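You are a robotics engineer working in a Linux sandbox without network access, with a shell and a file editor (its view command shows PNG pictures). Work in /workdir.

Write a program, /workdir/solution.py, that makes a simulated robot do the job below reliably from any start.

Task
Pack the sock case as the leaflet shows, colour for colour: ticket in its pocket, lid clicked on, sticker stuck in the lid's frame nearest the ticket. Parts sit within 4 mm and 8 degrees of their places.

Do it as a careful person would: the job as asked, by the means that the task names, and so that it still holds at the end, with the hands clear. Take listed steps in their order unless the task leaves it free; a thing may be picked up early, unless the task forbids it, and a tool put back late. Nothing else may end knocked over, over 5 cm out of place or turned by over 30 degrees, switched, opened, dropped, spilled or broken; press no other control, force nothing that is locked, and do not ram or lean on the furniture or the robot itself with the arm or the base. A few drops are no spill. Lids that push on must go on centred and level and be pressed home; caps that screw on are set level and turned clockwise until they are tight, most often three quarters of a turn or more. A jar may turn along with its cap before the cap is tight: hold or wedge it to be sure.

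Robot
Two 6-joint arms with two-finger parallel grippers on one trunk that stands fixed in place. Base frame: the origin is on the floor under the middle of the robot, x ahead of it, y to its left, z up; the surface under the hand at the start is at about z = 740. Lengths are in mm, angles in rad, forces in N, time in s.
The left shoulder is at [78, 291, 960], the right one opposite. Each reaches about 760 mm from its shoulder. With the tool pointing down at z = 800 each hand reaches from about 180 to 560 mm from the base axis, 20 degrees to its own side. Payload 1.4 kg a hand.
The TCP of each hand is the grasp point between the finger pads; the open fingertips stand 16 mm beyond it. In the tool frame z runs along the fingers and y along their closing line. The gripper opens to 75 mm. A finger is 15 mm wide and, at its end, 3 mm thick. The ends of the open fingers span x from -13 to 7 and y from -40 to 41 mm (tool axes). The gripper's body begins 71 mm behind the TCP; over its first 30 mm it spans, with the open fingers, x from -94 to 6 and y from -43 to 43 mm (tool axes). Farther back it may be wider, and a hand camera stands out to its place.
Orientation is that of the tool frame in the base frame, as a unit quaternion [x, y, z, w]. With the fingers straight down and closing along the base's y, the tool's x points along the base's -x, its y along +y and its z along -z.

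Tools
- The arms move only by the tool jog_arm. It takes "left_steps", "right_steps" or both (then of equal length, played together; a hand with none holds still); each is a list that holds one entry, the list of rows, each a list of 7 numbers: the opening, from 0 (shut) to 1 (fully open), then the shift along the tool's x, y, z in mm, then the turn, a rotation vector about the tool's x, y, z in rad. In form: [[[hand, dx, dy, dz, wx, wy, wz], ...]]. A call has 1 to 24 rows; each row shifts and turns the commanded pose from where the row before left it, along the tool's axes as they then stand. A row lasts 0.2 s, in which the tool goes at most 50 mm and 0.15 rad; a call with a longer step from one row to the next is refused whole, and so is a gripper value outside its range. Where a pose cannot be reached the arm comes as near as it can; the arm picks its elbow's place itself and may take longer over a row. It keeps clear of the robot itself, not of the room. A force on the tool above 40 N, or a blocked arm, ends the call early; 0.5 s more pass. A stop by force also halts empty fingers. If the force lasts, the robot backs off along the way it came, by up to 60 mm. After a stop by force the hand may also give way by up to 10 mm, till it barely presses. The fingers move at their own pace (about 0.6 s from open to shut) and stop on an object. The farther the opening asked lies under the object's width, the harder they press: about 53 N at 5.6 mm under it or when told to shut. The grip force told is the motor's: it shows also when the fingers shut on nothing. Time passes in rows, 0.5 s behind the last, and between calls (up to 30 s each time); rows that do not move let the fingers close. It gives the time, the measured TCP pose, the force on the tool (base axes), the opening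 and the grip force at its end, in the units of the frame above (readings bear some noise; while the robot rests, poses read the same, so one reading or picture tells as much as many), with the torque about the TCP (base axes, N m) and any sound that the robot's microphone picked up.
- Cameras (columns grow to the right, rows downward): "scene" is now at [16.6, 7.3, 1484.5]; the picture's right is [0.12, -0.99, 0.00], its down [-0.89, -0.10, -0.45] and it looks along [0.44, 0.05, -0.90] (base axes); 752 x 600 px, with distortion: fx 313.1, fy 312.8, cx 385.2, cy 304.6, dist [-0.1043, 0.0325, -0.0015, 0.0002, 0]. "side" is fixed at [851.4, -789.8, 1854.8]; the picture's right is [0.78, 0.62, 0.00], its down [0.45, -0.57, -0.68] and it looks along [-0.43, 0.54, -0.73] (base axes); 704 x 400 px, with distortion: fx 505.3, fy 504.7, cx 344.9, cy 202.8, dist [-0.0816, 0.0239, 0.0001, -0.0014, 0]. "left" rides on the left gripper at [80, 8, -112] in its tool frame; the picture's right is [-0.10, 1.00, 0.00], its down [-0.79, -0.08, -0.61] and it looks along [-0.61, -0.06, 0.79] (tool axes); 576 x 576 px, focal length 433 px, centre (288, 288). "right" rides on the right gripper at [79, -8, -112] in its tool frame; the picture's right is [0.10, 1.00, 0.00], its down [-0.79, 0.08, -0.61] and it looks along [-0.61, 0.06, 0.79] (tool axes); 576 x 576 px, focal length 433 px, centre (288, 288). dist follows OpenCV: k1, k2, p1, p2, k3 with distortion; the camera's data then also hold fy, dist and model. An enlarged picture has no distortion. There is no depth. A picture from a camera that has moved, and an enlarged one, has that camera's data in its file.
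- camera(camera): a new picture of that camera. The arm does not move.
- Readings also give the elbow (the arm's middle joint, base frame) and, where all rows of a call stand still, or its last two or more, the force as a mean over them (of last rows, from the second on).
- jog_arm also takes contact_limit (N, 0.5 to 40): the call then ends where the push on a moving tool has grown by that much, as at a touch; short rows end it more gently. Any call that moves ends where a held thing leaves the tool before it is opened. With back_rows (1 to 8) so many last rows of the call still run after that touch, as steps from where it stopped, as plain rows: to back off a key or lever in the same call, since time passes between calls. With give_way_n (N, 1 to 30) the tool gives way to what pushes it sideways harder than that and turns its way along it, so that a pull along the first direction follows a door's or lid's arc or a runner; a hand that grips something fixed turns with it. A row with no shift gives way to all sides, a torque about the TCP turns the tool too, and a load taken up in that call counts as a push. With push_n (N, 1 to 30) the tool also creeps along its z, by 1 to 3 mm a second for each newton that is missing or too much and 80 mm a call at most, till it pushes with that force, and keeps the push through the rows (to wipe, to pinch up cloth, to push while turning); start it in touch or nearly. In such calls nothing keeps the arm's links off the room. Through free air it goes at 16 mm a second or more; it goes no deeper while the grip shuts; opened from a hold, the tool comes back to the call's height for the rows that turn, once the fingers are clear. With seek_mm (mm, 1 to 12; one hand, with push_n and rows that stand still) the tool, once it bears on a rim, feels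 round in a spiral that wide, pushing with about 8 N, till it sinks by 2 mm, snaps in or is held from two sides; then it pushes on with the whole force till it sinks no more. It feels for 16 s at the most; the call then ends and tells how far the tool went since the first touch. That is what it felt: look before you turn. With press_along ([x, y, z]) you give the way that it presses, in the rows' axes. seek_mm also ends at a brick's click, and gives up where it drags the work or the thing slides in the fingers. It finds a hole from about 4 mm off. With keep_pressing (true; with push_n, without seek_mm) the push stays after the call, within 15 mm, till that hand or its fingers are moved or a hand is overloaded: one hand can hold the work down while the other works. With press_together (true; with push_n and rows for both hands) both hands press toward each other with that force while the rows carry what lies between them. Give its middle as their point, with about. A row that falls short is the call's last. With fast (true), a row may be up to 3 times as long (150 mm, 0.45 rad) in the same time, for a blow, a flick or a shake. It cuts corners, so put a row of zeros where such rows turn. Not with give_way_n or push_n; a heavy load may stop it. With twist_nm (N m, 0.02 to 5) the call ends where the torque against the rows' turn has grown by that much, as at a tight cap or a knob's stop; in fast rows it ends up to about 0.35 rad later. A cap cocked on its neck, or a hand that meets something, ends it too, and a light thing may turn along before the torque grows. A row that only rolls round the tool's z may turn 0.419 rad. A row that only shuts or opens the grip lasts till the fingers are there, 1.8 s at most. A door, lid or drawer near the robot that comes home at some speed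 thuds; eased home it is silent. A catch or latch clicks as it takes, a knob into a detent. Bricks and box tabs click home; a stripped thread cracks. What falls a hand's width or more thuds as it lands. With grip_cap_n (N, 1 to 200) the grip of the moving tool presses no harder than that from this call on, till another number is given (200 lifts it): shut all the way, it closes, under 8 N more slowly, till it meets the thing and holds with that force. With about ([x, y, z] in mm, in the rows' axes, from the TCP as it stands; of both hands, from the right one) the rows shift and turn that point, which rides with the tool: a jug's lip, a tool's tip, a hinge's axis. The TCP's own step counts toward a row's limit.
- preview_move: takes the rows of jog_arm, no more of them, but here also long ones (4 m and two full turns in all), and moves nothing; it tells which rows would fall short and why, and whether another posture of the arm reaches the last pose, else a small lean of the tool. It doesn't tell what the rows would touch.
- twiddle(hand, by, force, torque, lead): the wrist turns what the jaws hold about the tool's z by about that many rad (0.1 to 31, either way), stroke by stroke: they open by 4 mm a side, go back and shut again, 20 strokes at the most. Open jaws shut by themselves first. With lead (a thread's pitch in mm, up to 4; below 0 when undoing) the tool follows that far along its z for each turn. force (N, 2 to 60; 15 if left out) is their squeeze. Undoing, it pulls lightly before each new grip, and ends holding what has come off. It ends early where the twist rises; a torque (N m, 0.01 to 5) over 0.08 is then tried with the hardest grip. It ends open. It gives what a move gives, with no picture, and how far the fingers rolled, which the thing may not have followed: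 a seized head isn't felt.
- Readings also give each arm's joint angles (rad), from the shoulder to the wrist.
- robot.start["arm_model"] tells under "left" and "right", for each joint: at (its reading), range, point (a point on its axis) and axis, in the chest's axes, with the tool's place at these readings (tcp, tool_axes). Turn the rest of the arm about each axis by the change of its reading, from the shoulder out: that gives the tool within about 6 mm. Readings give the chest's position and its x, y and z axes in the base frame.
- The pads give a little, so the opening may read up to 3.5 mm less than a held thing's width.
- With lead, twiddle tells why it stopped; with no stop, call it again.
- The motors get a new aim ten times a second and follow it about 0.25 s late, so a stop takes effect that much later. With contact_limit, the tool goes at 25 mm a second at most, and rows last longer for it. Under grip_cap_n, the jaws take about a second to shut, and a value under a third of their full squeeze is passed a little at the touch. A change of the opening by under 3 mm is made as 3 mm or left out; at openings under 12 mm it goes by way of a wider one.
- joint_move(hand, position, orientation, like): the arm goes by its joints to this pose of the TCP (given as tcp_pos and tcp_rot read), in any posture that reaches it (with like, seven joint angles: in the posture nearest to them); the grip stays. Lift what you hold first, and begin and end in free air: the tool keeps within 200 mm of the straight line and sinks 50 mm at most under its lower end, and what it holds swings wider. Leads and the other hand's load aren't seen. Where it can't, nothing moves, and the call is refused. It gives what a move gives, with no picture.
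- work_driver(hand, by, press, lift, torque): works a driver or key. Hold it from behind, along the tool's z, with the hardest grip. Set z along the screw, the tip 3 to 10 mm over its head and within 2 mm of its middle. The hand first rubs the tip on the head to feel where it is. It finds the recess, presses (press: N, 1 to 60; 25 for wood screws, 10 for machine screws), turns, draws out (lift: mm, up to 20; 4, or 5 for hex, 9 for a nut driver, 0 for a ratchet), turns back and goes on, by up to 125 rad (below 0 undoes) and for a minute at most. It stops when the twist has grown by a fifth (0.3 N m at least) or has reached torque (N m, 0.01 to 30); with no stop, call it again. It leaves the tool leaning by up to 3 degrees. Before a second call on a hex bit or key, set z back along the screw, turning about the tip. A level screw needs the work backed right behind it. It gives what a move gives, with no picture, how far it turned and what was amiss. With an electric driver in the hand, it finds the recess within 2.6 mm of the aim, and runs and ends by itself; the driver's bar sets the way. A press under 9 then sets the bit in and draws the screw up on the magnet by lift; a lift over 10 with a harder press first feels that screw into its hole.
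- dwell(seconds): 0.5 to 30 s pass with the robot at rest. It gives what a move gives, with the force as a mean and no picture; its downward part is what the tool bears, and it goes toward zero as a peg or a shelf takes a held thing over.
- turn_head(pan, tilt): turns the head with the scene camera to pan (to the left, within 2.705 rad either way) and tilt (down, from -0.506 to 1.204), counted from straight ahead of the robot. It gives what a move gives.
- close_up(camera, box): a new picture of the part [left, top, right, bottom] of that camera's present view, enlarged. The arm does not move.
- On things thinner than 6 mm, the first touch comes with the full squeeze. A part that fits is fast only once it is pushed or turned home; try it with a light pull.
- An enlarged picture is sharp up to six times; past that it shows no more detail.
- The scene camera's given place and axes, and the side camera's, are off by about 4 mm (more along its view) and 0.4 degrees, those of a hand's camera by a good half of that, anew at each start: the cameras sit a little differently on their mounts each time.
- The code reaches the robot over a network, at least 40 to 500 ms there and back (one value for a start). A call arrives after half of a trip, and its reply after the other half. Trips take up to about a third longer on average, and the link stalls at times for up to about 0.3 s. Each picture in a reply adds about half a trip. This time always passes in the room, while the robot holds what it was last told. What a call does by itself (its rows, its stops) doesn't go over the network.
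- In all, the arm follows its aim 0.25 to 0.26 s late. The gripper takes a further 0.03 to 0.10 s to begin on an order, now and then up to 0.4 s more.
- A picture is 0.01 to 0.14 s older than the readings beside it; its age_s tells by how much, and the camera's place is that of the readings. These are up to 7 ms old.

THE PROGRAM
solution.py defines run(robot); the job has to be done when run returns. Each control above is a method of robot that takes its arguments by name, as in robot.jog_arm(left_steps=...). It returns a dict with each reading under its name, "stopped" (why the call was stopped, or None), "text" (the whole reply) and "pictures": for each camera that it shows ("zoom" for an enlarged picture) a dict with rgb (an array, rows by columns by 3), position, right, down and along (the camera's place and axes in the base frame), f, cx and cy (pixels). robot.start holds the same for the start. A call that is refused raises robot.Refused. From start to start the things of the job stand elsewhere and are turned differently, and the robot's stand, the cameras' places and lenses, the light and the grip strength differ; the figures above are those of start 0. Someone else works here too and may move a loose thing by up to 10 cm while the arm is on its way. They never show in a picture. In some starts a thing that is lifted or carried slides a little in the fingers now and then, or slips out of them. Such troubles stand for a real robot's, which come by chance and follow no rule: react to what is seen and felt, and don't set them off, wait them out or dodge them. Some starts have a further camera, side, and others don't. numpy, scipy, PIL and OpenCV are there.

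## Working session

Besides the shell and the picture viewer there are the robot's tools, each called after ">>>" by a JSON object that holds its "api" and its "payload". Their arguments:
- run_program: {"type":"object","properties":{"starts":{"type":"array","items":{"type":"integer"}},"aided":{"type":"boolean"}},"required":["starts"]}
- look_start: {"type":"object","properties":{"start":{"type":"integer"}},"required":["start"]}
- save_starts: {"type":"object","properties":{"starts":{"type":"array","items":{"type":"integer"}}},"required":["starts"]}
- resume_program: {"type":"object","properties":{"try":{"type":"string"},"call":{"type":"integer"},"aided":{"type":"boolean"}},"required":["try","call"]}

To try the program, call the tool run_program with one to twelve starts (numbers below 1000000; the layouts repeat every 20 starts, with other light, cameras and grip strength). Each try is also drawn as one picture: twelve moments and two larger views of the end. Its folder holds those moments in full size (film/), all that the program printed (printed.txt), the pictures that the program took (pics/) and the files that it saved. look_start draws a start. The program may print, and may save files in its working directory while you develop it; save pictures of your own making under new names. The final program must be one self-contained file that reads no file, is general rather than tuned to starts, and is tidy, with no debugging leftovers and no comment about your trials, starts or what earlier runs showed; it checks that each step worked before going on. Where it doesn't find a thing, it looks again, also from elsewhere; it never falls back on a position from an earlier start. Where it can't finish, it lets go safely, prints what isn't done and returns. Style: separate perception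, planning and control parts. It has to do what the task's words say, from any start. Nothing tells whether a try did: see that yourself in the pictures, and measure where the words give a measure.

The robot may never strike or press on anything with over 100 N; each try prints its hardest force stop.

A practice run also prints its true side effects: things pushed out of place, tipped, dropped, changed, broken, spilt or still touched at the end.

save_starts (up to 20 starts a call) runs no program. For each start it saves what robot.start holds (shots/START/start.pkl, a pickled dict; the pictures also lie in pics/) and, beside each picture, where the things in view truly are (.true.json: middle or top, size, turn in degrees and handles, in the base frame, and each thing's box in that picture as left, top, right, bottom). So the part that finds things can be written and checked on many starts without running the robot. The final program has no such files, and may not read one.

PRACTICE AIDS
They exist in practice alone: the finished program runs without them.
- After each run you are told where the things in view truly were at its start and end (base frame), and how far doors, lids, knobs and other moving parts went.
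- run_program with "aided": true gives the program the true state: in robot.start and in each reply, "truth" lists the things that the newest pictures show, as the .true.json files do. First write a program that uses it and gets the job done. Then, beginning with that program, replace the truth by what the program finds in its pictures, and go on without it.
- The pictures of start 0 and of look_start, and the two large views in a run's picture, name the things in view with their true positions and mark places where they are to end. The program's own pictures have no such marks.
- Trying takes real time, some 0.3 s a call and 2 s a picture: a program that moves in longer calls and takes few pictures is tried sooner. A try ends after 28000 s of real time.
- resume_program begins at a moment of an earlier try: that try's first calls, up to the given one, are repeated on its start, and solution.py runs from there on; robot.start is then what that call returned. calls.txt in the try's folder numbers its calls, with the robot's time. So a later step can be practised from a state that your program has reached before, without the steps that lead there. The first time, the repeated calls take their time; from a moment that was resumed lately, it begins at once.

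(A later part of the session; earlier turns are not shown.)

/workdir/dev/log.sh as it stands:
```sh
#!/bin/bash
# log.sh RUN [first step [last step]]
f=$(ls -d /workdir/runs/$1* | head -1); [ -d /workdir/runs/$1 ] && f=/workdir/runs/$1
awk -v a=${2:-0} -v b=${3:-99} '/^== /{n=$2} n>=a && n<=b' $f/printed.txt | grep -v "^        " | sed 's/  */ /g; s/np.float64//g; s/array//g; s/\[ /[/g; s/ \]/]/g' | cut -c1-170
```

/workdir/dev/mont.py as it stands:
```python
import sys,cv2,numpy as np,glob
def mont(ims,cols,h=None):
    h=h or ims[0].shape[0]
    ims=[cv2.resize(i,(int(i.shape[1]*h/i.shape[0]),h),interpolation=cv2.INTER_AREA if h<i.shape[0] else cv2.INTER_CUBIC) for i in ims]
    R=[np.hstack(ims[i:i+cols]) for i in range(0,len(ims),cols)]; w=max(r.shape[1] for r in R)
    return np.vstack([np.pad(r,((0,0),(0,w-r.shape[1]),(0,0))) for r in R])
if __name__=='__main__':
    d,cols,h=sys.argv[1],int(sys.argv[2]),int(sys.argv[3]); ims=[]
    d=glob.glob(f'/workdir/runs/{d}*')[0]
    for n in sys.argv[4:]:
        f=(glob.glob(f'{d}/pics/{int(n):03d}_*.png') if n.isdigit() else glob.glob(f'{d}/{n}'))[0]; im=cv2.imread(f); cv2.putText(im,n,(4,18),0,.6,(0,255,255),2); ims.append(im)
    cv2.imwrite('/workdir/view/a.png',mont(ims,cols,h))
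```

>>> {"api": "resume_program", "payload": {"try": "032_start58", "call": 348}}

```text
start 58: the program ran to its end; ended at 1391 s after 367 calls; force stops 0; side effects: none; picture: runs/035_start58/film.png
truly, at the start (base frame, mm): long divider middle [446.0, -210.0, 774.0], turned -90.0 degrees; long divider middle [421.0, -210.0, 774.0], turned -90.0 degrees; short divider middle [396.0, -210.0, 774.0], turned -90.0 degrees; short divider middle [371.0, -210.0, 774.0], turned -90.0 degrees; short divider middle [346.0, -210.0, 774.0], turned -90.0 degrees; pink ticket middle [321.0, -210.0, 786.0], turned -90.0 degrees; teal rolled face cloth middle [417.0, 370.0, 782.0], turned -120.0 degrees; white rolled face cloth middle [632.0, 427.0, 782.0], turned -122.0 degrees; white rolled face cloth middle [727.0, 522.0, 764.0], turned 83.0 degrees; teal rolled face cloth middle [348.0, 234.0, 782.0], turned 3.0 degrees; red sock roll middle [515.0, 346.0, 782.0], turned 98.0 degrees; yellow sock roll middle [576.0, 528.0, 782.0], turned 168.0 degrees; red sock roll middle [496.0, 463.0, 782.0], turned -69.0 degrees; yellow sock roll middle [349.0, 451.0, 782.0], turned -84.0 degrees; black sock roll middle [610.0, 264.0, 782.0], turned -74.0 degrees; black sock roll middle [430.0, 262.0, 782.0], turned -23.0 degrees
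truly, at the end (base frame, mm): long divider middle [556.0, 54.0, 774.0], turned -97.0 degrees; long divider middle [499.0, 61.0, 774.0], turned -97.0 degrees; short divider middle [534.0, 115.0, 774.0], turned -7.0 degrees; short divider middle [528.0, 57.0, 774.0], turned 173.0 degrees; short divider middle [520.0, -1.0, 774.0], turned 173.0 degrees; pink ticket middle [325.0, -211.0, 786.0], turned -89.0 degrees; teal rolled face cloth middle [573.0, -32.0, 786.0], turned -164.0 degrees; white rolled face cloth middle [586.0, 81.0, 786.0], turned -121.0 degrees; white rolled face cloth middle [579.0, 24.0, 786.0], turned -117.0 degrees; teal rolled face cloth middle [593.0, 137.0, 786.0], turned 5.0 degrees; red sock roll middle [523.0, 31.0, 786.0], turned -6.0 degrees; yellow sock roll middle [530.0, 86.0, 786.0], turned 170.0 degrees; red sock roll middle [538.0, 144.0, 786.0], turned -97.0 degrees; yellow sock roll middle [516.0, -26.0, 786.0], turned -172.0 degrees; black sock roll middle [471.0, 92.0, 786.0], turned -43.0 degrees; black sock roll middle [479.0, 152.0, 786.0], turned -38.0 degrees
                                                                                                                                                                                                                                                                                                                                                                                                                                                                                                                                                                                                                                                                                                                                                                                                                                                                                                                                                                                                                                                                                                                                                                                                                                                                                                                         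                                                                                                                                                                                                                                                                                                                                                                                                                                                                                                                                                                                                                                                                                                                                                                                                                                                                                                                                                                                                                                                                     a white roll stood up: the left hand's camera doesn't show the lying white roll where it should be
a white roll stood up: the left hand's camera doesn't show the lying white roll where it should be
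```

```bash
cd /workdir && dev/log.sh 035_start58 9 9 | grep -v -E "settle|find case|rolls \[" | cut -c1-140 | head -50; ls runs/035_start58/*lying*png | tr '\n' ' '
```

```text
== 9 a white roll in its cell 664.6
 lying 0.8506848812103271 [720.3 519.5 763.5]
 top -0.2876149144636046 -0.15373591185620722
 plan yellow roll left 1.0 pitch 30
 sight yellow roll 0.76 0.58 [3.14 -2.76 -0.34] [3.34 -1.78 -1.6]
 gap 46.2 [2.5 -0.7 2.6 0.3 0.4 -0.1]
 down [1. -2.2 -1.8 -0. -0.2 0.2] [-0.5 -1.5 2.6]
 lying 0.846738874912262 [720.3 519.5 763.5]
 top -0.29881652042214624 -0.14097564637760063
 plan lying white roll left 0.19 pitch 50
 sight 0.7791365385055542 [0. -2.3 2. 1.6 -0. -0.] to [357.5 341.8 772.5 -23.5 87.8 23.5]
 gap 48.9 [-6.2 1. -1.3 -0.1 -0.9 0.4]
 down [-2.5 0.7 0.4 0.1 -1.1 -0.3] [-5. -2.5 9.8]
 lying 0.8872451782226562 [363.8 336. 772.5]
 top 0.2519336562836791 0.11168857800526089
 plan lying white roll left 0.69 pitch 0
 sight 0.798986554145813 [0. -0.4 -1.5 -0.7 0. 0.] to [405.5 365.8 772.5 -90.7 52.4 90.7]
 gap 45.9 [-0.8 -0.2 0.3 -0.1 -0.1 0.2]
 down [0.8 0.3 -2.1 -0.1 -0. 0.2] [-0.4 2.2 4.7]
 lying 0.903114914894104 [405.4 364.9 772.5]
 top 0.03759177708247513 -0.002923341064838464
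 plan lying white roll left 0.69 pitch 40
 sight 0.41737693548202515 [0. -3.9 7.7 -19.2 0. 0.] to [573.5 509.8 782. 0. 0. -45.]
Working on a white roll stood up: the left hand's camera doesn't show the lying white roll where it should be
 lying 0.9032492637634277 [405.4 364.9 772.5]
 top 0.025323706522315803 0.0001664264298227025
 plan lying white roll left 0.69 pitch 40
 sight 0.43690913915634155 [0. 3.5 23.5 2.6 0. -0.] to [573.5 509.8 782. 0. 0. -45.]
Working on a white roll stood up: the left hand's camera doesn't show the lying white roll where it should be
 lying 0.9016202688217163 [405.4 364.9 772.5]
 top 0.026059217485988495 -0.0031712029084423055
 plan lying white roll left 0.69 pitch 40
 sight 0.4138219952583313 [0. 3. 22.2 2.5 0. -0.] to [573.5 509.8 782. 0. 0. -45.]
 gap 45.6 [1.6 -0.7 0.3 -0.2 -0.1 -0.3]
 down [3.4 2.7 23.2 0.6 -3.5 0.1] [-8.6 -5.5 5.9]
 plan white roll left 0.79 pitch 45
 sight white roll 0.32 0.55 [2.46 -3.47 -1.14] [0.53 -3.95 -0.35]
 gap 46.2 [-0.4 1.1 0.1 -0.2 -0.3 -0.]
 held 0.54 30 [0.2 0.4 2.8 0.2 0. -0.1] | 0.53 30 [0.2 0.4 2.8 0.2 0. -0.1]
 sight case 0.94 34 [-0.8 -1.6 1.3 -0.3 0.1 -0.1]
 cell [(0.71, ([-1.7, 0.4]), 'white')] [-0.54 -0.38 0.]
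runs/035_start58/d001_lying.png runs/035_start58/d003_lying.png runs/035_start58/d004_lying.png runs/035_start58/d005_lying.png runs/035_start58/d006_lying.png runs/035_start58/d007_lying.png runs/035_start58/d008_lying.png runs/035_start58/d009_lying.png runs/035_start58/d010_lying.png runs/035_start58/d011_lying.png runs/035_start58/d012_lying.png 
```

```bash
cd /workdir; ls; ls src dev; wc -l src/*.py; ls runs | tail -20; ls runs/035_start58 | head -50
```

```text
__pycache__
dev
pics
runs
shots
solution.py
src
start0
view
dev:
G.pkl
V.pkl
base.py
build.sh
cal.pkl
cal1.py
cal2.py
cal3.py
cal4.py
cases.pkl
check.py
ctl.py
data.py
e1.py
e13.py
e14.py
e15.py
e16.py
e17.py
e18.py
e19.py
e2.py
e3.py
e4.py
e5.py
e6.py
e7.py
e8.py
f1.py
f2.py
feas.py
feas2.py
feas3.py
fit0.py
fr1.py
ideal.py
k_job_024.py
k_job_old.py
lib.py
log.sh
mont.py
only.py
p1.py
plot.py
prep.py
r10.py
r4.py
r5.py
r6.py
r7.py
r8.py
r9.py
reach.py
reach2.py
resume.json
resume.py
roll1.py
roll2.py
roll3.py
rolltop.npy
shares.py
src_v1
sub.py
t1.py
t10.py
t11.py
t2.py
t20.py
t21.py
t22.py
t23.py
t24.py
t25.py
t26.py
t27.py
t3.py
t30.py
t31.py
t32.py
t33.py
t34.py
t35.py
t36.py
t37.py
t4.py
t40.py
t41.py
t5.py
t6.py
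t7.py
t8.py
t9.py
tail.py
tri1.py
v1.py
x1.py
x7.pkl

src:
a_geometry.py
b_kinematics.py
c_view.py
d_shapes.py
e_rolls.py
f_calibration.py
g_planning.py
h_control.py
j_bench.py
k_job.py
l_cards.py
m_rolls.py
n_lid.py
o_run.py
   101 src/a_geometry.py
    71 src/b_kinematics.py
   263 src/c_view.py
   188 src/d_shapes.py
   222 src/e_rolls.py
    57 src/f_calibration.py
   245 src/g_planning.py
   314 src/h_control.py
   297 src/j_bench.py
   169 src/k_job.py
   241 src/l_cards.py
   203 src/m_rolls.py
   213 src/n_lid.py
    68 src/o_run.py
  2652 total
031_start35
031_start36
031_start37
031_start38
031_start39
032_start22
032_start24
032_start26
032_start33
032_start41
032_start49
032_start51
032_start55
032_start56
032_start57
032_start58
032_start59
033_start55
034_start33
035_start58
calls.txt
d001_lying.pkl
d001_lying.png
d002_yellow roll.pkl
d002_yellow roll.png
d003_lying.pkl
d003_lying.png
d004_lying.pkl
d004_lying.png
d005_lying.pkl
d005_lying.png
d006_lying.pkl
d006_lying.png
d007_lying.pkl
d007_lying.png
d008_lying.pkl
d008_lying.png
d009_lying.pkl
d009_lying.png
d010_lying.pkl
d010_lying.png
d011_lying.pkl
d011_lying.png
d012_lying.pkl
d012_lying.png
d013_case.pkl
d013_case.png
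d014_white roll.pkl
d014_white roll.png
d015_held.pkl
d015_held.png
d016_case.pkl
d016_case.png
d017_case.pkl
d017_case.png
d018_case.pkl
d018_case.png
d019_red roll.pkl
d019_red roll.png
d020_held.pkl
d020_held.png
d021_case.pkl
d021_case.png
d022_case.pkl
d022_case.png
d023_case.pkl
d023_case.png
d024_yellow roll.pkl
d024_yellow roll.png
d025_held.pkl
```

```bash
cd /workdir; cat src/m_rolls.py
```

```text
def take_roll(bench, rolls, targets):
    """Takes that of some standing rolls which goes best to a target; returns the load and its sense."""
    move, roll = max(((plan_roll(bench.arms, roll.T[:3, 3], targets, bench.obstacles(roll)), roll)
                      for roll in rolls), key=lambda choice: choice[0].score)
    what = f"{roll.colour} roll"
    arm, grasp = feasible(move, what).arm, inverse(roll.T) @ move.pick
    arm.grip(ROLL_GAPS[0])
    arm.travel(raised(move.pick, 50), TRAVEL_HEIGHT)
    seen = bench.sight_roll(arm, arm.look(), roll)
    aim = pose(p=(seen - roll.T)[:3, 3]) @ move.pick
    hand = close_on(arm, aim, aim, ROLL_WIDTHS, what, ROLL_GRIP, (2, 1.5, 2, 1.2, 1.2, 5))
    held = inverse(hand) @ pose(roll.T[:3, :3], seen[:3, 3])
    held[1, 3] = 0
    bench.loose.remove(roll)
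    bench.vacated.append(roll.T[:2, 3])
    return Load(arm, held, inverse(bench.case) @ move.place @ inverse(grasp), ROLL_WIDTHS), roll.sense


class RollsStep:
    """The rolls go into their cells row by row; those that get nudged are centred again."""

    name = "the rolls in the middle of their cells"

    def __init__(self, bench, cells):
        self.bench, self.drift = bench, np.zeros(3)
        self.cells = [CellStep(bench, colour, cell, self.drift) for colour, cell in cells]
        self.open = list(self.cells)

    def take(self):
        bench = self.bench
        bench.find_rolls()
        while self.open:
            keep(bench, self, 18 - len(self.open))  #D
            cell = min(self.open, key=lambda cell: (-cell.cell[0, 3], not cell.ready()))
            print("==", 18 - len(self.open), cell.name, max(a.time for a in bench.arms))  #D
            self.open.remove(cell)
            if not cell.ready():
                bench.find_rolls(cell.colour)
            if cell.ready() or perform(bench, RightingStep(bench, cell.colour)):
                perform(bench, cell)

    def done(self):
        print("== 18 recheck")  #D
        self.open = [cell for cell in self.cells if not cell.done()]
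        return not self.open


class CellStep:
    """A roll of one colour goes into the middle of its cell; drift is how far rolls tend to land off."""

    def __init__(self, bench, colour, cell, drift):
        self.bench, self.colour, self.cell, self.drift = bench, colour, cell, drift
        self.what, self.name = f"{colour} roll", f"a {colour} roll in its cell"
        self.released = self.off = None
        self.sense, self.fresh, self.tolerance = 1, False, 2.3

    def ready(self):
        return bool(self.released or self.bench.standing(self.colour))

    def take(self):
        if self.released and self.off is None and self.done():
            return None
        return self.centre() if self.released else self.fetch()

    def fetch(self):
        bench = self.bench
        bench.find_case()
        bench.find_rolls(self.colour)
        if not self.ready():
            raise Trouble(f"no standing {self.what} is found")
        load, self.sense = take_roll(bench, bench.standing(self.colour),
                                     [apply(bench.case, self.cell[:3, 3] - self.drift)])
        return load

    def put(self, load):
        bench, arm = self.bench, load.arm
        arm.travel(load.hand(raised(bench.case @ load.place, 76)), TRAVEL_HEIGHT)
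        view = arm.look()
        load.check(view, roll_shape(view, load.pose, self.sense), self.what, (2.5, 0.5, 2.5, 0.5, 1, 2),
                   0.25 * bench.strictness)
        case = bench.sight_case(arm, view, [roll_outline(load.pose)])
        seat = load.hand(case @ load.place)
        arm.move(raised(seat, 49), step=8)
        arm.settle(raised(seat, 49), (1.2, 1.2, 2, 1.5, 1.5, 8), load.held[:3, 3])
        arm.move(raised(seat, 10), step=8, free=False)
        if (arm.pose - seat)[2, 3] > 25:
            raise Trouble(f"the {self.what} doesn't go into its cell")
        bench.packed.append(self.cell)
        self.fresh = True
        self.set_down(arm, load.held[:3, 3], seat)

    def set_down(self, arm, middle, seat, *way):
        """Lets the roll go just over its seat; middle is its point in the hand."""
        try:
            if way:
                arm.move(*way, step=2, free=False)
            arm.settle(raised(seat, 3.5), (0.8, 0.8, 1.5, 1.5, 1.5, 8), middle, tries=6)
        finally:
            self.released = arm, middle, inverse(self.bench.case) @ raised(arm.pose, (seat - arm.pose)[2, 3])
            arm.grip(ROLL_GAPS[1])
        arm.move(raised(arm.pose, 35), step=10, free=False)

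    def centre(self):
        """Takes the roll again much as it was let go, and shifts it by what it lies off."""
        (arm, middle, hand), case = self.released, self.bench.case
        off, self.off = self.off, None
        arm.grip(ROLL_GAPS[1])
        arm.travel(raised(case @ hand, 35), TRAVEL_HEIGHT)
        grasp = raised(case @ hand, 5)
        close_on(arm, grasp, grasp, ROLL_WIDTHS, self.what, ROLL_GRIP, (1, 1, 2, 1.2, 1.2, 3))
        seat = pose(p=-case[:3, :3] @ off) @ arm.pose
        self.set_down(arm, middle, seat, raised(seat, 5))
        self.released = arm, middle, shift(z=-5) @ self.released[2]

    def views(self):
        """Pictures of the case, each with the case's pose in it: the head's, then the hands'."""
        bench = self.bench
        bench.find_case()
        yield bench.shown, bench.case
        for arm, view in bench.hand_views(apply(bench.case @ self.cell, Z * ROLL_HALF), 260.0):
            mask = view.mask.copy()
            case, view.mask = bench.sight_case(arm, view, least=0.4), mask
            yield view, case

    def done(self):
        """Looks at the cell; notes by how much its roll lies off, or that it is empty."""
        if self.released is None:
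            return False
        for view, case in self.views():
            top = case @ self.cell @ shift(z=GROOVE_TOP)
            tops = find_spirals(view, top, (8, 8), self.sense)
            print("  cell", [(round(float(a), 2), xyt(inverse(top) @ T)[:2], roll_colour(view, T) if view.white is not None else "") for a, T in tops], self.drift)  #D
            if tops:
                break
        else:
            self.bench.packed = [cell for cell in self.bench.packed if cell is not self.cell]
            self.released = None
            return False
        off = (inverse(top) @ tops[0][1])[:3, 3]
        self.drift += 0.25 * off * self.fresh
        self.fresh = False
        if np.linalg.norm(off) > self.tolerance:
            self.off = off
            self.tolerance = min(self.tolerance + 0.2, 3.3)
            return False
        self.tolerance = max(self.tolerance, 2.9)
        return True


class RightingStep:
    """A roll that lies on its side is stood up on the mat; one that is in the way is set aside first."""

    def __init__(self, bench, colour):
        self.bench, self.colour = bench, colour
        self.what, self.name = f"lying {colour} roll", f"a {colour} roll stood up"
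        self.laid = None

    def take(self):
        bench = self.bench
        if self.done():
            return None
        source = bench.find_lying_roll(self.colour, self.laid)
        spots = bench.free_spots()
        if not len(spots):
            raise Trouble(f"there is no room for the {self.what}")
        arm = min(bench.arms, key=lambda arm: np.linalg.norm(arm.kinematics.base - source[:3, 3])
                  + np.linalg.norm(arm.kinematics.base[:2] - spots[0]))
        move, target = plan_righting(arm, source, spots, bench.obstacles())
        behind = source[:3, 3] + 120 * arm.inward(source)
        in_way = [roll for roll in bench.loose if np.linalg.norm(roll.T[:3, 3] - behind) < 100]
        if move.merit < 0 and in_way:
            spot = max(spots, key=lambda spot: np.linalg.norm(spot - behind[:2]))
            return take_roll(bench, in_way, [(*spot, MAT + ROLL_HALF)])[0]
        feasible(move, self.what)
        arm.grip(arm.FULL_GAP)
        arm.travel(raised(move.pick, 48), TRAVEL_HEIGHT)
        view = arm.look()
        fit, seen = refine_lying(view, source, 18)
        print("   sight", fit, xyt(inverse(source) @ seen), "to", xyt(target)); dump("lying", view)  #D
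        if fit < 0.6 * bench.strictness:
            raise Trouble(f"the {arm.side} hand's camera doesn't show the {self.what} where it should be")
        aim = pose(p=(seen - source)[:3, 3]) @ move.pick
        hand = close_on(arm, aim, aim, ROLL_WIDTHS, self.what, ROLL_GRIP, (2.5, 2.5, 2.5, 2.5, 2.5, 2.5))
        held = inverse(hand) @ aim @ inverse(move.place) @ target
        held[1, 3] = 0
        return Load(arm, held, inverse(bench.case) @ target, ROLL_WIDTHS)

    def put(self, load):
        arm, hand = load.arm, load.hand(self.bench.case @ load.place)
        arm.travel(raised(hand, 40), TRAVEL_HEIGHT + 20)
        arm.move(raised(hand, -3), step=4, free=False)
        print("   down", xyt(inverse(self.bench.case @ load.place) @ load.pose), arm.force)  #D
        arm.look()  #D
        arm.relax()
        arm.grip(arm.FULL_GAP)
        self.laid = load.pose
        arm.move(raised(arm.pose, 48), step=8, free=False)

    def done(self):
        self.bench.find_rolls()
        return bool(self.bench.standing(self.colour))
```

```bash
cd /workdir; cat src/e_rolls.py; python3 dev/mont.py 035_start58 3 400 'd007*png' 'd008*png' 'd009*png' 'd010*png' 'd011*png' 'd012*png'; dev/log.sh 035_start58 | head -60
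```

```text
# ---------------------------------------------------------------------------------------------
# Rolls. A roll's frame lies in its middle; seen from its top, its groove winds out to the left.
# ---------------------------------------------------------------------------------------------

ROLL_RADIUS, ROLL_HALF = 23.5, 33.0
GROOVE_PITCH, GROOVE_START, GROOVE_TOP = 5.55, 6.4, 32.5
FLAP_ANGLE, BEVEL, BAND_HALF = 1.38, (1.3, 2.5), 6.5
HUES = {"blue": (-0.27, -0.08, 0.34), "red": (0.54, -0.29, -0.24), "teal": (-0.49, 0.23, 0.26),
        "yellow": (0.40, 0.22, -0.62), "grey": (0.0, 0.0, 0.0)}
BAND_HUE = (0.09, 0.03, -0.12)


class Roll:
    """A standing roll; upside down, its groove winds in the sense -1."""

    def __init__(self, colour, T, sense):
        self.colour, self.T, self.sense = colour, T, sense


def lying(middle, yaw):
    """The pose of a roll on its side, its top toward the yaw."""
    return level(*middle, yaw) @ turn(Y * np.pi / 2)


def roll_outline(T, radius=ROLL_RADIUS, half=ROLL_HALF):
    angles = np.linspace(0, 2 * np.pi, 16, endpoint=False)
    return apply(T, [(radius * np.cos(a), radius * np.sin(a), z) for a in angles for z in (-half, half)])


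def ring_edges(radius, z, angles, outward, upward):
    out = np.c_[np.cos(angles), np.sin(angles), 0 * angles]
    return np.c_[out * np.reshape(radius, (-1, 1)) + Z * z, np.cross(Z, out), outward * out + upward * Z]


def cloth_radius(angles):
    return ROLL_RADIUS + 0.3 - GROOVE_PITCH * ((FLAP_ANGLE - angles) % (2 * np.pi)) / (2 * np.pi)


def roll_edges(eye):
    """The far rim of a roll's top, and on its near side the band's edges and the lower rim."""
    toward, away = np.arctan2(eye[1], eye[0]), np.hypot(eye[0], eye[1])
    half = np.arccos(min(ROLL_RADIUS / away, 1))
    steep = np.arctan2(away, eye[2] - ROLL_HALF) < np.arctan2(*BEVEL)
    inset, drop = (0, BEVEL[1]) if steep else (BEVEL[0], 0)
    near = toward + np.linspace(-0.8, 0.8, 25) * half
    far = toward + np.pi + np.linspace(-1, 1, 31) * (np.pi - half)
    side = np.abs(np.sin(far - toward)) ** 4
    top = ring_edges(cloth_radius(far) - inset * (1 - side), 0, far, 1, 0)
    top[:, 2] = ROLL_HALF - drop * (1 - side) - BEVEL[1] * side
    return np.vstack([top, ring_edges(cloth_radius(near) - inset, drop - ROLL_HALF, near, 1, 0)]
                     + [ring_edges(ROLL_RADIUS, up * BAND_HALF, near, 0, -up) for up in (1, -1)])


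def cloth_likeness(view, T):
    """A feature that is highest for the colour which the picture has on the side of a roll at T."""
    toward = apply(inverse(T), view.eye) * (1, 1, 0)
    side = lattice((-4, 0, 4), (-4, 0, 4), (16, 19, 22)) + 20 * unit(toward)
    cloth = np.median(np.log(view.sample(view.rgb, apply(T, side)) + 8.0), axis=0)

    def likeness(rgb):
        off = np.log(rgb + 8) - cloth.astype(np.float32)
        light = off.mean(-1)
        hue = cv2.GaussianBlur(off - light[..., None], (0, 0), 0.7)
        return -np.linalg.norm(hue, axis=-1) - 0.2 * np.abs(light)

    return likeness


def roll_shape(view, T, sense):
    mirror = np.array([1, sense, 1])
    return Shape(lambda eye: roll_edges(eye * mirror) * np.tile(mirror, 3), cloth_likeness(view, T), 0.04)


def hull_pixels(view, points, count):
    """Pixels spaced evenly round the outline of the convex body that these points span."""
    hull = cv2.convexHull(view.project(points).astype(np.float32))[:, 0]
    ring = np.vstack([hull, hull[:1]])
    way = np.r_[0, np.cumsum(np.linalg.norm(np.diff(ring, axis=0), axis=1))]
    return np.stack([np.interp(np.arange(count) * way[-1] / count, way, side) for side in ring.T], 1)


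def lying_pixels(view, T):
    """Pixels on the cloth of a lying roll, on its band, and round about it."""
    eye = apply(inverse(T), view.eye)
    near = np.arctan2(eye[1], eye[0]) + np.linspace(-1.15, 1.15, 9)
    cloth, band = (np.vstack([ring_edges(radius, z, near, 0, 0)[:, :3] for z in heights])
                   for radius, heights in ((20, (-30, -25, -19, -13, 13, 19, 25, 30)), (ROLL_RADIUS, (-4, -2, 0, 2, 4))))
    end = ring_edges(17, np.sign(eye[2]) * (ROLL_HALF - 1), np.arange(16) * np.pi / 8, 0, 0)[:, :3]
    around = [hull_pixels(view, roll_outline(T, *size), 40) for size in ((25, 36), (29, 39))]
    return view.project(apply(T, np.vstack([cloth, end]))), view.project(apply(T, band)), np.vstack(around)


def tint(rgb):
    """Colour on a scale of ratios, on which lightness counts for little."""
    shade = np.log(rgb + 8)
    return shade - 0.85 * shade.mean(-1, keepdims=True)


def parting(cloth, other):
    """How cleanly two sets of colours fall apart, from 0 to 1, for each row of them."""
    start = cloth.mean(1, keepdims=True)
    way = other.mean(1, keepdims=True) - start
    way /= (np.linalg.norm(way, axis=-1, keepdims=True) + 0.02) ** 2
    low, high = (np.clip((((part - start) * way).sum(-1) - 0.2) / 0.6, 0, 1).mean(1) for part in (cloth, other))
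    return high - low


def fit_lying(view, middle, yaws, reach):
    """The lying roll near a point that best parts its cloth from its band and the ground: (fit, pose)."""
    steps = np.linspace(-reach, reach, 15)
    shifts = lattice(steps, steps, (0,))
    moved = (view.project(middle + shifts) - view.project(middle))[:, None]
    fits = np.zeros((len(yaws), len(shifts)))
    for k, yaw in enumerate(yaws):
        parts = lying_pixels(view, lying(middle, yaw))
        if all(view.shows(uv).mean() > 0.5 for uv in parts):
            cloth, band, ground = (read_pixels(view.feature(tint), uv[view.shows(uv)] + moved) for uv in parts)
            fits[k] = (parting(cloth, band) + parting(cloth, ground)) / 2
    best = np.exp((fits - fits.max()) / 0.008)
    best /= best.sum()
    yaw = np.angle(best.sum(1) @ np.exp(2j * (yaws - yaws.mean()))) / 2 + yaws.mean()
    return fits.max(), lying(middle + best.sum(0) @ shifts, yaw)


def refine_lying(view, T, reach):
    """Fits a lying roll near a pose: (fit, pose)."""
    for reach, swing in ((reach, 20), (4, 8)):
        yaws = np.arctan2(T[1, 2], T[0, 2]) + np.linspace(-swing, swing, 9) * DEG
        fit, T = fit_lying(view, T[:3, 3], yaws, reach)
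    return fit, T


def blobs(image):
    """The middles of patches, about 11 pixels wide, that are brighter than what is round them."""
    filled = cv2.blur(image, (11, 11))
    amount = cv2.GaussianBlur(filled - cv2.blur(filled, (31, 31)), (0, 0), 2)
    return np.argwhere((amount == ndimage.maximum_filter(amount, 15)) & (amount > 0.12))


def find_lying(view, T, half, colour, ground):
    """Lying rolls of a colour round a pose, as (fit, pose); ground(point) is the height under them."""
    shade = np.log((cv2.GaussianBlur(view.rgb, (0, 0), 1) + 8.0) / (view.white + 8)).astype(np.float32)
    light = shade.mean(-1)
    hues, hue = shade - light[..., None], np.array(HUES.get(colour, HUES["grey"]), np.float32)
    cloth = np.clip(1.5 - np.linalg.norm(hues - hue, axis=-1) / (0.09 + 0.3 * np.linalg.norm(hue)), 0, 1)
    if colour not in HUES:
        cloth *= (light > -0.8) == (colour == "white")
    grid, uv = plan_pixels(view, T, half, 4.0)
    patches = [grid[i, j] for power in (1, 4) for i, j in blobs(read_pixels(cloth, uv) ** power * view.shows(uv))]
    for middle in apply(T, distinct(np.array(patches), np.eye(3), 10, 40).reshape(-1, 3)):
        middle[2] = ground(middle) + ROLL_RADIUS
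        fit, roll = refine_lying(view, fit_lying(view, middle, np.arange(0, 180, 12) * DEG, 28)[1], 6)
        body, band, _ = lying_pixels(view, roll)
        if (np.median(read_pixels(cloth, body)) > 0.3 and np.median(read_pixels(light, band)) > -1
                and np.linalg.norm(np.median(read_pixels(hues, band), axis=0) - BAND_HUE) < 0.13):
            yield fit, roll


def top_evidence(view, T):
    """Above zero if the groove in a lying roll's end shows that its top lies as in the pose."""
    facing = np.sign(apply(inverse(T), view.eye)[2])
    end = T @ turn(X * np.pi * (facing < 0)) @ shift(z=GROOVE_TOP)
    plain, mirrored = (max([strength for strength, _ in find_spirals(view, end, (7, 7), sense, 0.0)], default=0)
                       for sense in (1, -1))
    return facing * (plain - mirrored)


def plan_pixels(view, T, half, step):
    """A grid on the x-y plane of a pose: its points in that frame and their pixels."""
    xs, ys = (np.arange(-h, h + step / 2, step) for h in half)
    grid = np.stack([*np.meshgrid(xs, ys, indexing="ij"), np.zeros((len(xs), len(ys)))], -1)
    return grid, view.project(apply(T, grid))


def find_spirals(view, T, half, sense=1, least=0.3, step=0.7):
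    """Spirals of one sense on the x-y plane of a pose, as (strength, pose), the clearest first."""
    grid, uv = plan_pixels(view, T, np.add(half, 20), step)
    image, shown = read_pixels(view.feature(brightness), uv), view.shows(uv)
    detail = image - cv2.GaussianBlur(image, (0, 0), 2 / step)
    detail = shown * detail / np.sqrt(cv2.GaussianBlur(detail ** 2, (0, 0), 2 / step) + 0.01 ** 2)
    x, y = np.mgrid[-27:28, -27:28] * step
    r = np.hypot(x, y)
    ring = (r > 4) & (r < 18.5)
    wave = ring * np.exp(1j * (2 * np.pi * (r - GROOVE_START) / GROOVE_PITCH - sense * np.arctan2(y, x)))
    response = -fftconvolve(detail, wave[::-1, ::-1], "same") * np.sqrt(2) / ring.sum()
    strength = np.abs(response)
    peaks = np.argwhere((strength == ndimage.maximum_filter(strength, int(50 / step))) & (strength > least))
    found = []
    for i, j in peaks:
        cap = np.maximum(strength - 0.85 * strength[i, j], 0) * (np.linalg.norm(grid - grid[i, j], axis=-1) < 3)
        middle = np.tensordot(cap, grid, 2) / cap.sum()
        found.append((strength[i, j], T @ level(*middle, -sense * np.angle(response[i, j]))))
    return sorted(found, key=lambda spiral: -spiral[0])


def stands(view, roll, strength):
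    """Whether a spiral of this strength and the outline under it together show a standing roll."""
    return strength > 0.64 or strength + locate(view, roll_shape(view, roll.T, roll.sense), roll.T,
                                                spread(2, 2, 2, yaw=4), draws=1000).share / 2 > 0.64


def roll_colour(view, top):
    """The colour's name of the roll whose end lies at this pose."""
    grid, uv = plan_pixels(view, top, (46, 46), 1.0)
    radius, pixels = np.linalg.norm(grid, axis=-1), read_pixels(view.rgb, uv) + 8.0
    shade = np.log(np.percentile(pixels[radius < 17], 65, axis=0) / (view.white + 8))
    name = min(HUES, key=lambda name: np.linalg.norm(shade - shade.mean() - HUES[name]))
    if name != "grey":
        return name
    around = np.log(np.median(pixels[(radius > 34) & (radius < 46)]) / (view.white.mean() + 8))
    return "white" if shade.mean() - around / 2 > -0.45 else "black"


def case_white(view, case):
    """The colour that the case's rim has in the picture."""
    half = np.add(CASE_INNER, CASE_OUTER) / 2
    rim = np.vstack([side_edge(axis, sign, half, CASE_RIM, 1)[:, :3]
                     for axis, sign in itertools.product((0, 1), (1, -1))])
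    uv = view.project(apply(case, rim))
    return np.percentile(read_pixels(view.rgb, uv)[view.shows(uv)], 70, axis=0)


resumed /workdir/runs/032_start58 9 664.6
== 6 the rolls in the middle of their cells 664.6
 rolls [('yel', 342, 447), ('red', 490, 460), ('bla', 605, 261), ('blu', 413, 508), ('blu', 496, 287), ('bla', 425, 259), ('red', 509, 343), ('yel', 570, 524)]
== 9 a white roll in its cell 664.6
 rolls [('yel', 342, 447), ('red', 490, 460), ('bla', 605, 261), ('blu', 413, 508), ('blu', 496, 287), ('red', 509, 343), ('bla', 425, 259), ('yel', 570, 524)]
 rolls [('yel', 342, 447), ('red', 490, 460), ('bla', 605, 261), ('blu', 413, 508), ('blu', 496, 287), ('red', 509, 343), ('bla', 425, 259), ('yel', 570, 524)]
 rolls [('yel', 342, 447), ('red', 490, 460), ('bla', 605, 261), ('blu', 413, 508), ('blu', 496, 287), ('red', 509, 343), ('bla', 425, 259), ('yel', 570, 524)]
 rolls [('yel', 342, 447), ('bla', 605, 261), ('red', 490, 460), ('blu', 496, 287), ('blu', 413, 508), ('bla', 425, 259), ('red', 509, 343), ('yel', 570, 524)]
 lying 0.8506848812103271 [720.3 519.5 763.5]
 top -0.2876149144636046 -0.15373591185620722
 plan yellow roll left 1.0 pitch 30
 sight yellow roll 0.76 0.58 [3.14 -2.76 -0.34] [3.34 -1.78 -1.6]
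 settle 0 [1.5 -0.5 1.8 0.1 0.4 0.1]
 settle 0 [-1.2 0.3 -0.7 -0.1 -0.6 0.1]
 gap 46.2 [2.5 -0.7 2.6 0.3 0.4 -0.1]
 down [1. -2.2 -1.8 -0. -0.2 0.2] [-0.5 -1.5 2.6]
 rolls [('yel', 344, 232), ('red', 490, 460), ('yel', 342, 447), ('bla', 605, 261), ('blu', 496, 287), ('blu', 413, 508), ('bla', 425, 259), ('red', 509, 343)]
 rolls [('yel', 344, 232), ('red', 490, 460), ('yel', 342, 447), ('bla', 605, 261), ('blu', 413, 508), ('blu', 496, 287), ('bla', 425, 258), ('red', 509, 343)]
 lying 0.846738874912262 [720.3 519.5 763.5]
 top -0.29881652042214624 -0.14097564637760063
 plan lying white roll left 0.19 pitch 50
 sight 0.7791365385055542 [0. -2.3 2. 1.6 -0. -0.] to [357.5 341.8 772.5 -23.5 87.8 23.5]
 settle 0 [1.3 -0.1 0.3 -0. 0.7 0.1]
 settle 1 [1.5 -0.3 0.8 -0. 0.2 -0.3]
 gap 48.9 [-6.2 1. -1.3 -0.1 -0.9 0.4]
 down [-2.5 0.7 0.4 0.1 -1.1 -0.3] [-5. -2.5 9.8]
 rolls [('yel', 344, 232), ('red', 490, 460), ('yel', 342, 447), ('bla', 605, 261), ('blu', 413, 508), ('blu', 496, 287), ('red', 509, 343), ('bla', 425, 259)]
 rolls [('yel', 344, 232), ('red', 490, 460), ('yel', 342, 447), ('bla', 605, 261), ('blu', 413, 508), ('blu', 496, 287), ('bla', 425, 258), ('red', 509, 343)]
 lying 0.8872451782226562 [363.8 336. 772.5]
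 top 0.2519336562836791 0.11168857800526089
 plan lying white roll left 0.69 pitch 0
 sight 0.798986554145813 [0. -0.4 -1.5 -0.7 0. 0.] to [405.5 365.8 772.5 -90.7 52.4 90.7]
 settle 0 [1.3 0.7 0.5 -0.1 0. -0.3]
 settle 0 [0.8 0.2 0. 0.1 0.1 -0.2]
 gap 45.9 [-0.8 -0.2 0.3 -0.1 -0.1 0.2]
 down [0.8 0.3 -2.1 -0.1 -0. 0.2] [-0.4 2.2 4.7]
 rolls [('yel', 344, 232), ('red', 490, 460), ('yel', 342, 447), ('bla', 605, 261), ('blu', 413, 507), ('blu', 496, 287), ('bla', 425, 259), ('red', 509, 343)]
 rolls [('yel', 344, 232), ('red', 490, 460), ('yel', 342, 447), ('bla', 605, 261), ('blu', 496, 287), ('blu', 413, 507), ('bla', 425, 259), ('red', 509, 343)]
 lying 0.903114914894104 [405.4 364.9 772.5]
 top 0.03759177708247513 -0.002923341064838464
 plan lying white roll left 0.69 pitch 40
 sight 0.41737693548202515 [0. -3.9 7.7 -19.2 0. 0.] to [573.5 509.8 782. 0. 0. -45.]
Working on a white roll stood up: the left hand's camera doesn't show the lying white roll where it should be
 rolls [('yel', 344, 232), ('red', 490, 460), ('yel', 342, 447), ('bla', 605, 261), ('blu', 413, 508), ('blu', 496, 287), ('bla', 425, 258), ('red', 509, 343)]
 lying 0.9032492637634277 [405.4 364.9 772.5]
 top 0.025323706522315803 0.0001664264298227025
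 plan lying white roll left 0.69 pitch 40
 sight 0.43690913915634155 [0. 3.5 23.5 2.6 0. -0.] to [573.5 509.8 782. 0. 0. -45.]
Working on a white roll stood up: the left hand's camera doesn't show the lying white roll where it should be
 rolls [('yel', 344, 232), ('yel', 342, 447), ('red', 490, 460), ('bla', 605, 261), ('blu', 496, 287), ('blu', 413, 507), ('bla', 425, 259), ('red', 509, 343)]
 lying 0.9016202688217163 [405.4 364.9 772.5]
 top 0.026059217485988495 -0.0031712029084423055
 plan lying white roll left 0.69 pitch 40
 sight 0.4138219952583313 [0. 3. 22.2 2.5 0. -0.] to [573.5 509.8 782. 0. 0. -45.]
 settle 0 [-0.5 0.5 0.3 -0.2 -0.3 -0.1]
 settle 0 [-1. 0.2 0.8 0.3 -0.1 -0.1]
 gap 45.6 [1.6 -0.7 0.3 -0.2 -0.1 -0.3]
 down [3.4 2.7 23.2 0.6 -3.5 0.1] [-8.6 -5.5 5.9]
 rolls [('yel', 344, 232), ('yel', 342, 447), ('red', 490, 460), ('bla', 605, 261), ('blu', 413, 507), ('blu', 496, 287), ('red', 509, 343), ('bla', 425, 259), ('whi', 57
 find case [520.6 54.6 749. 0. 0. -6.8] 0.89
```

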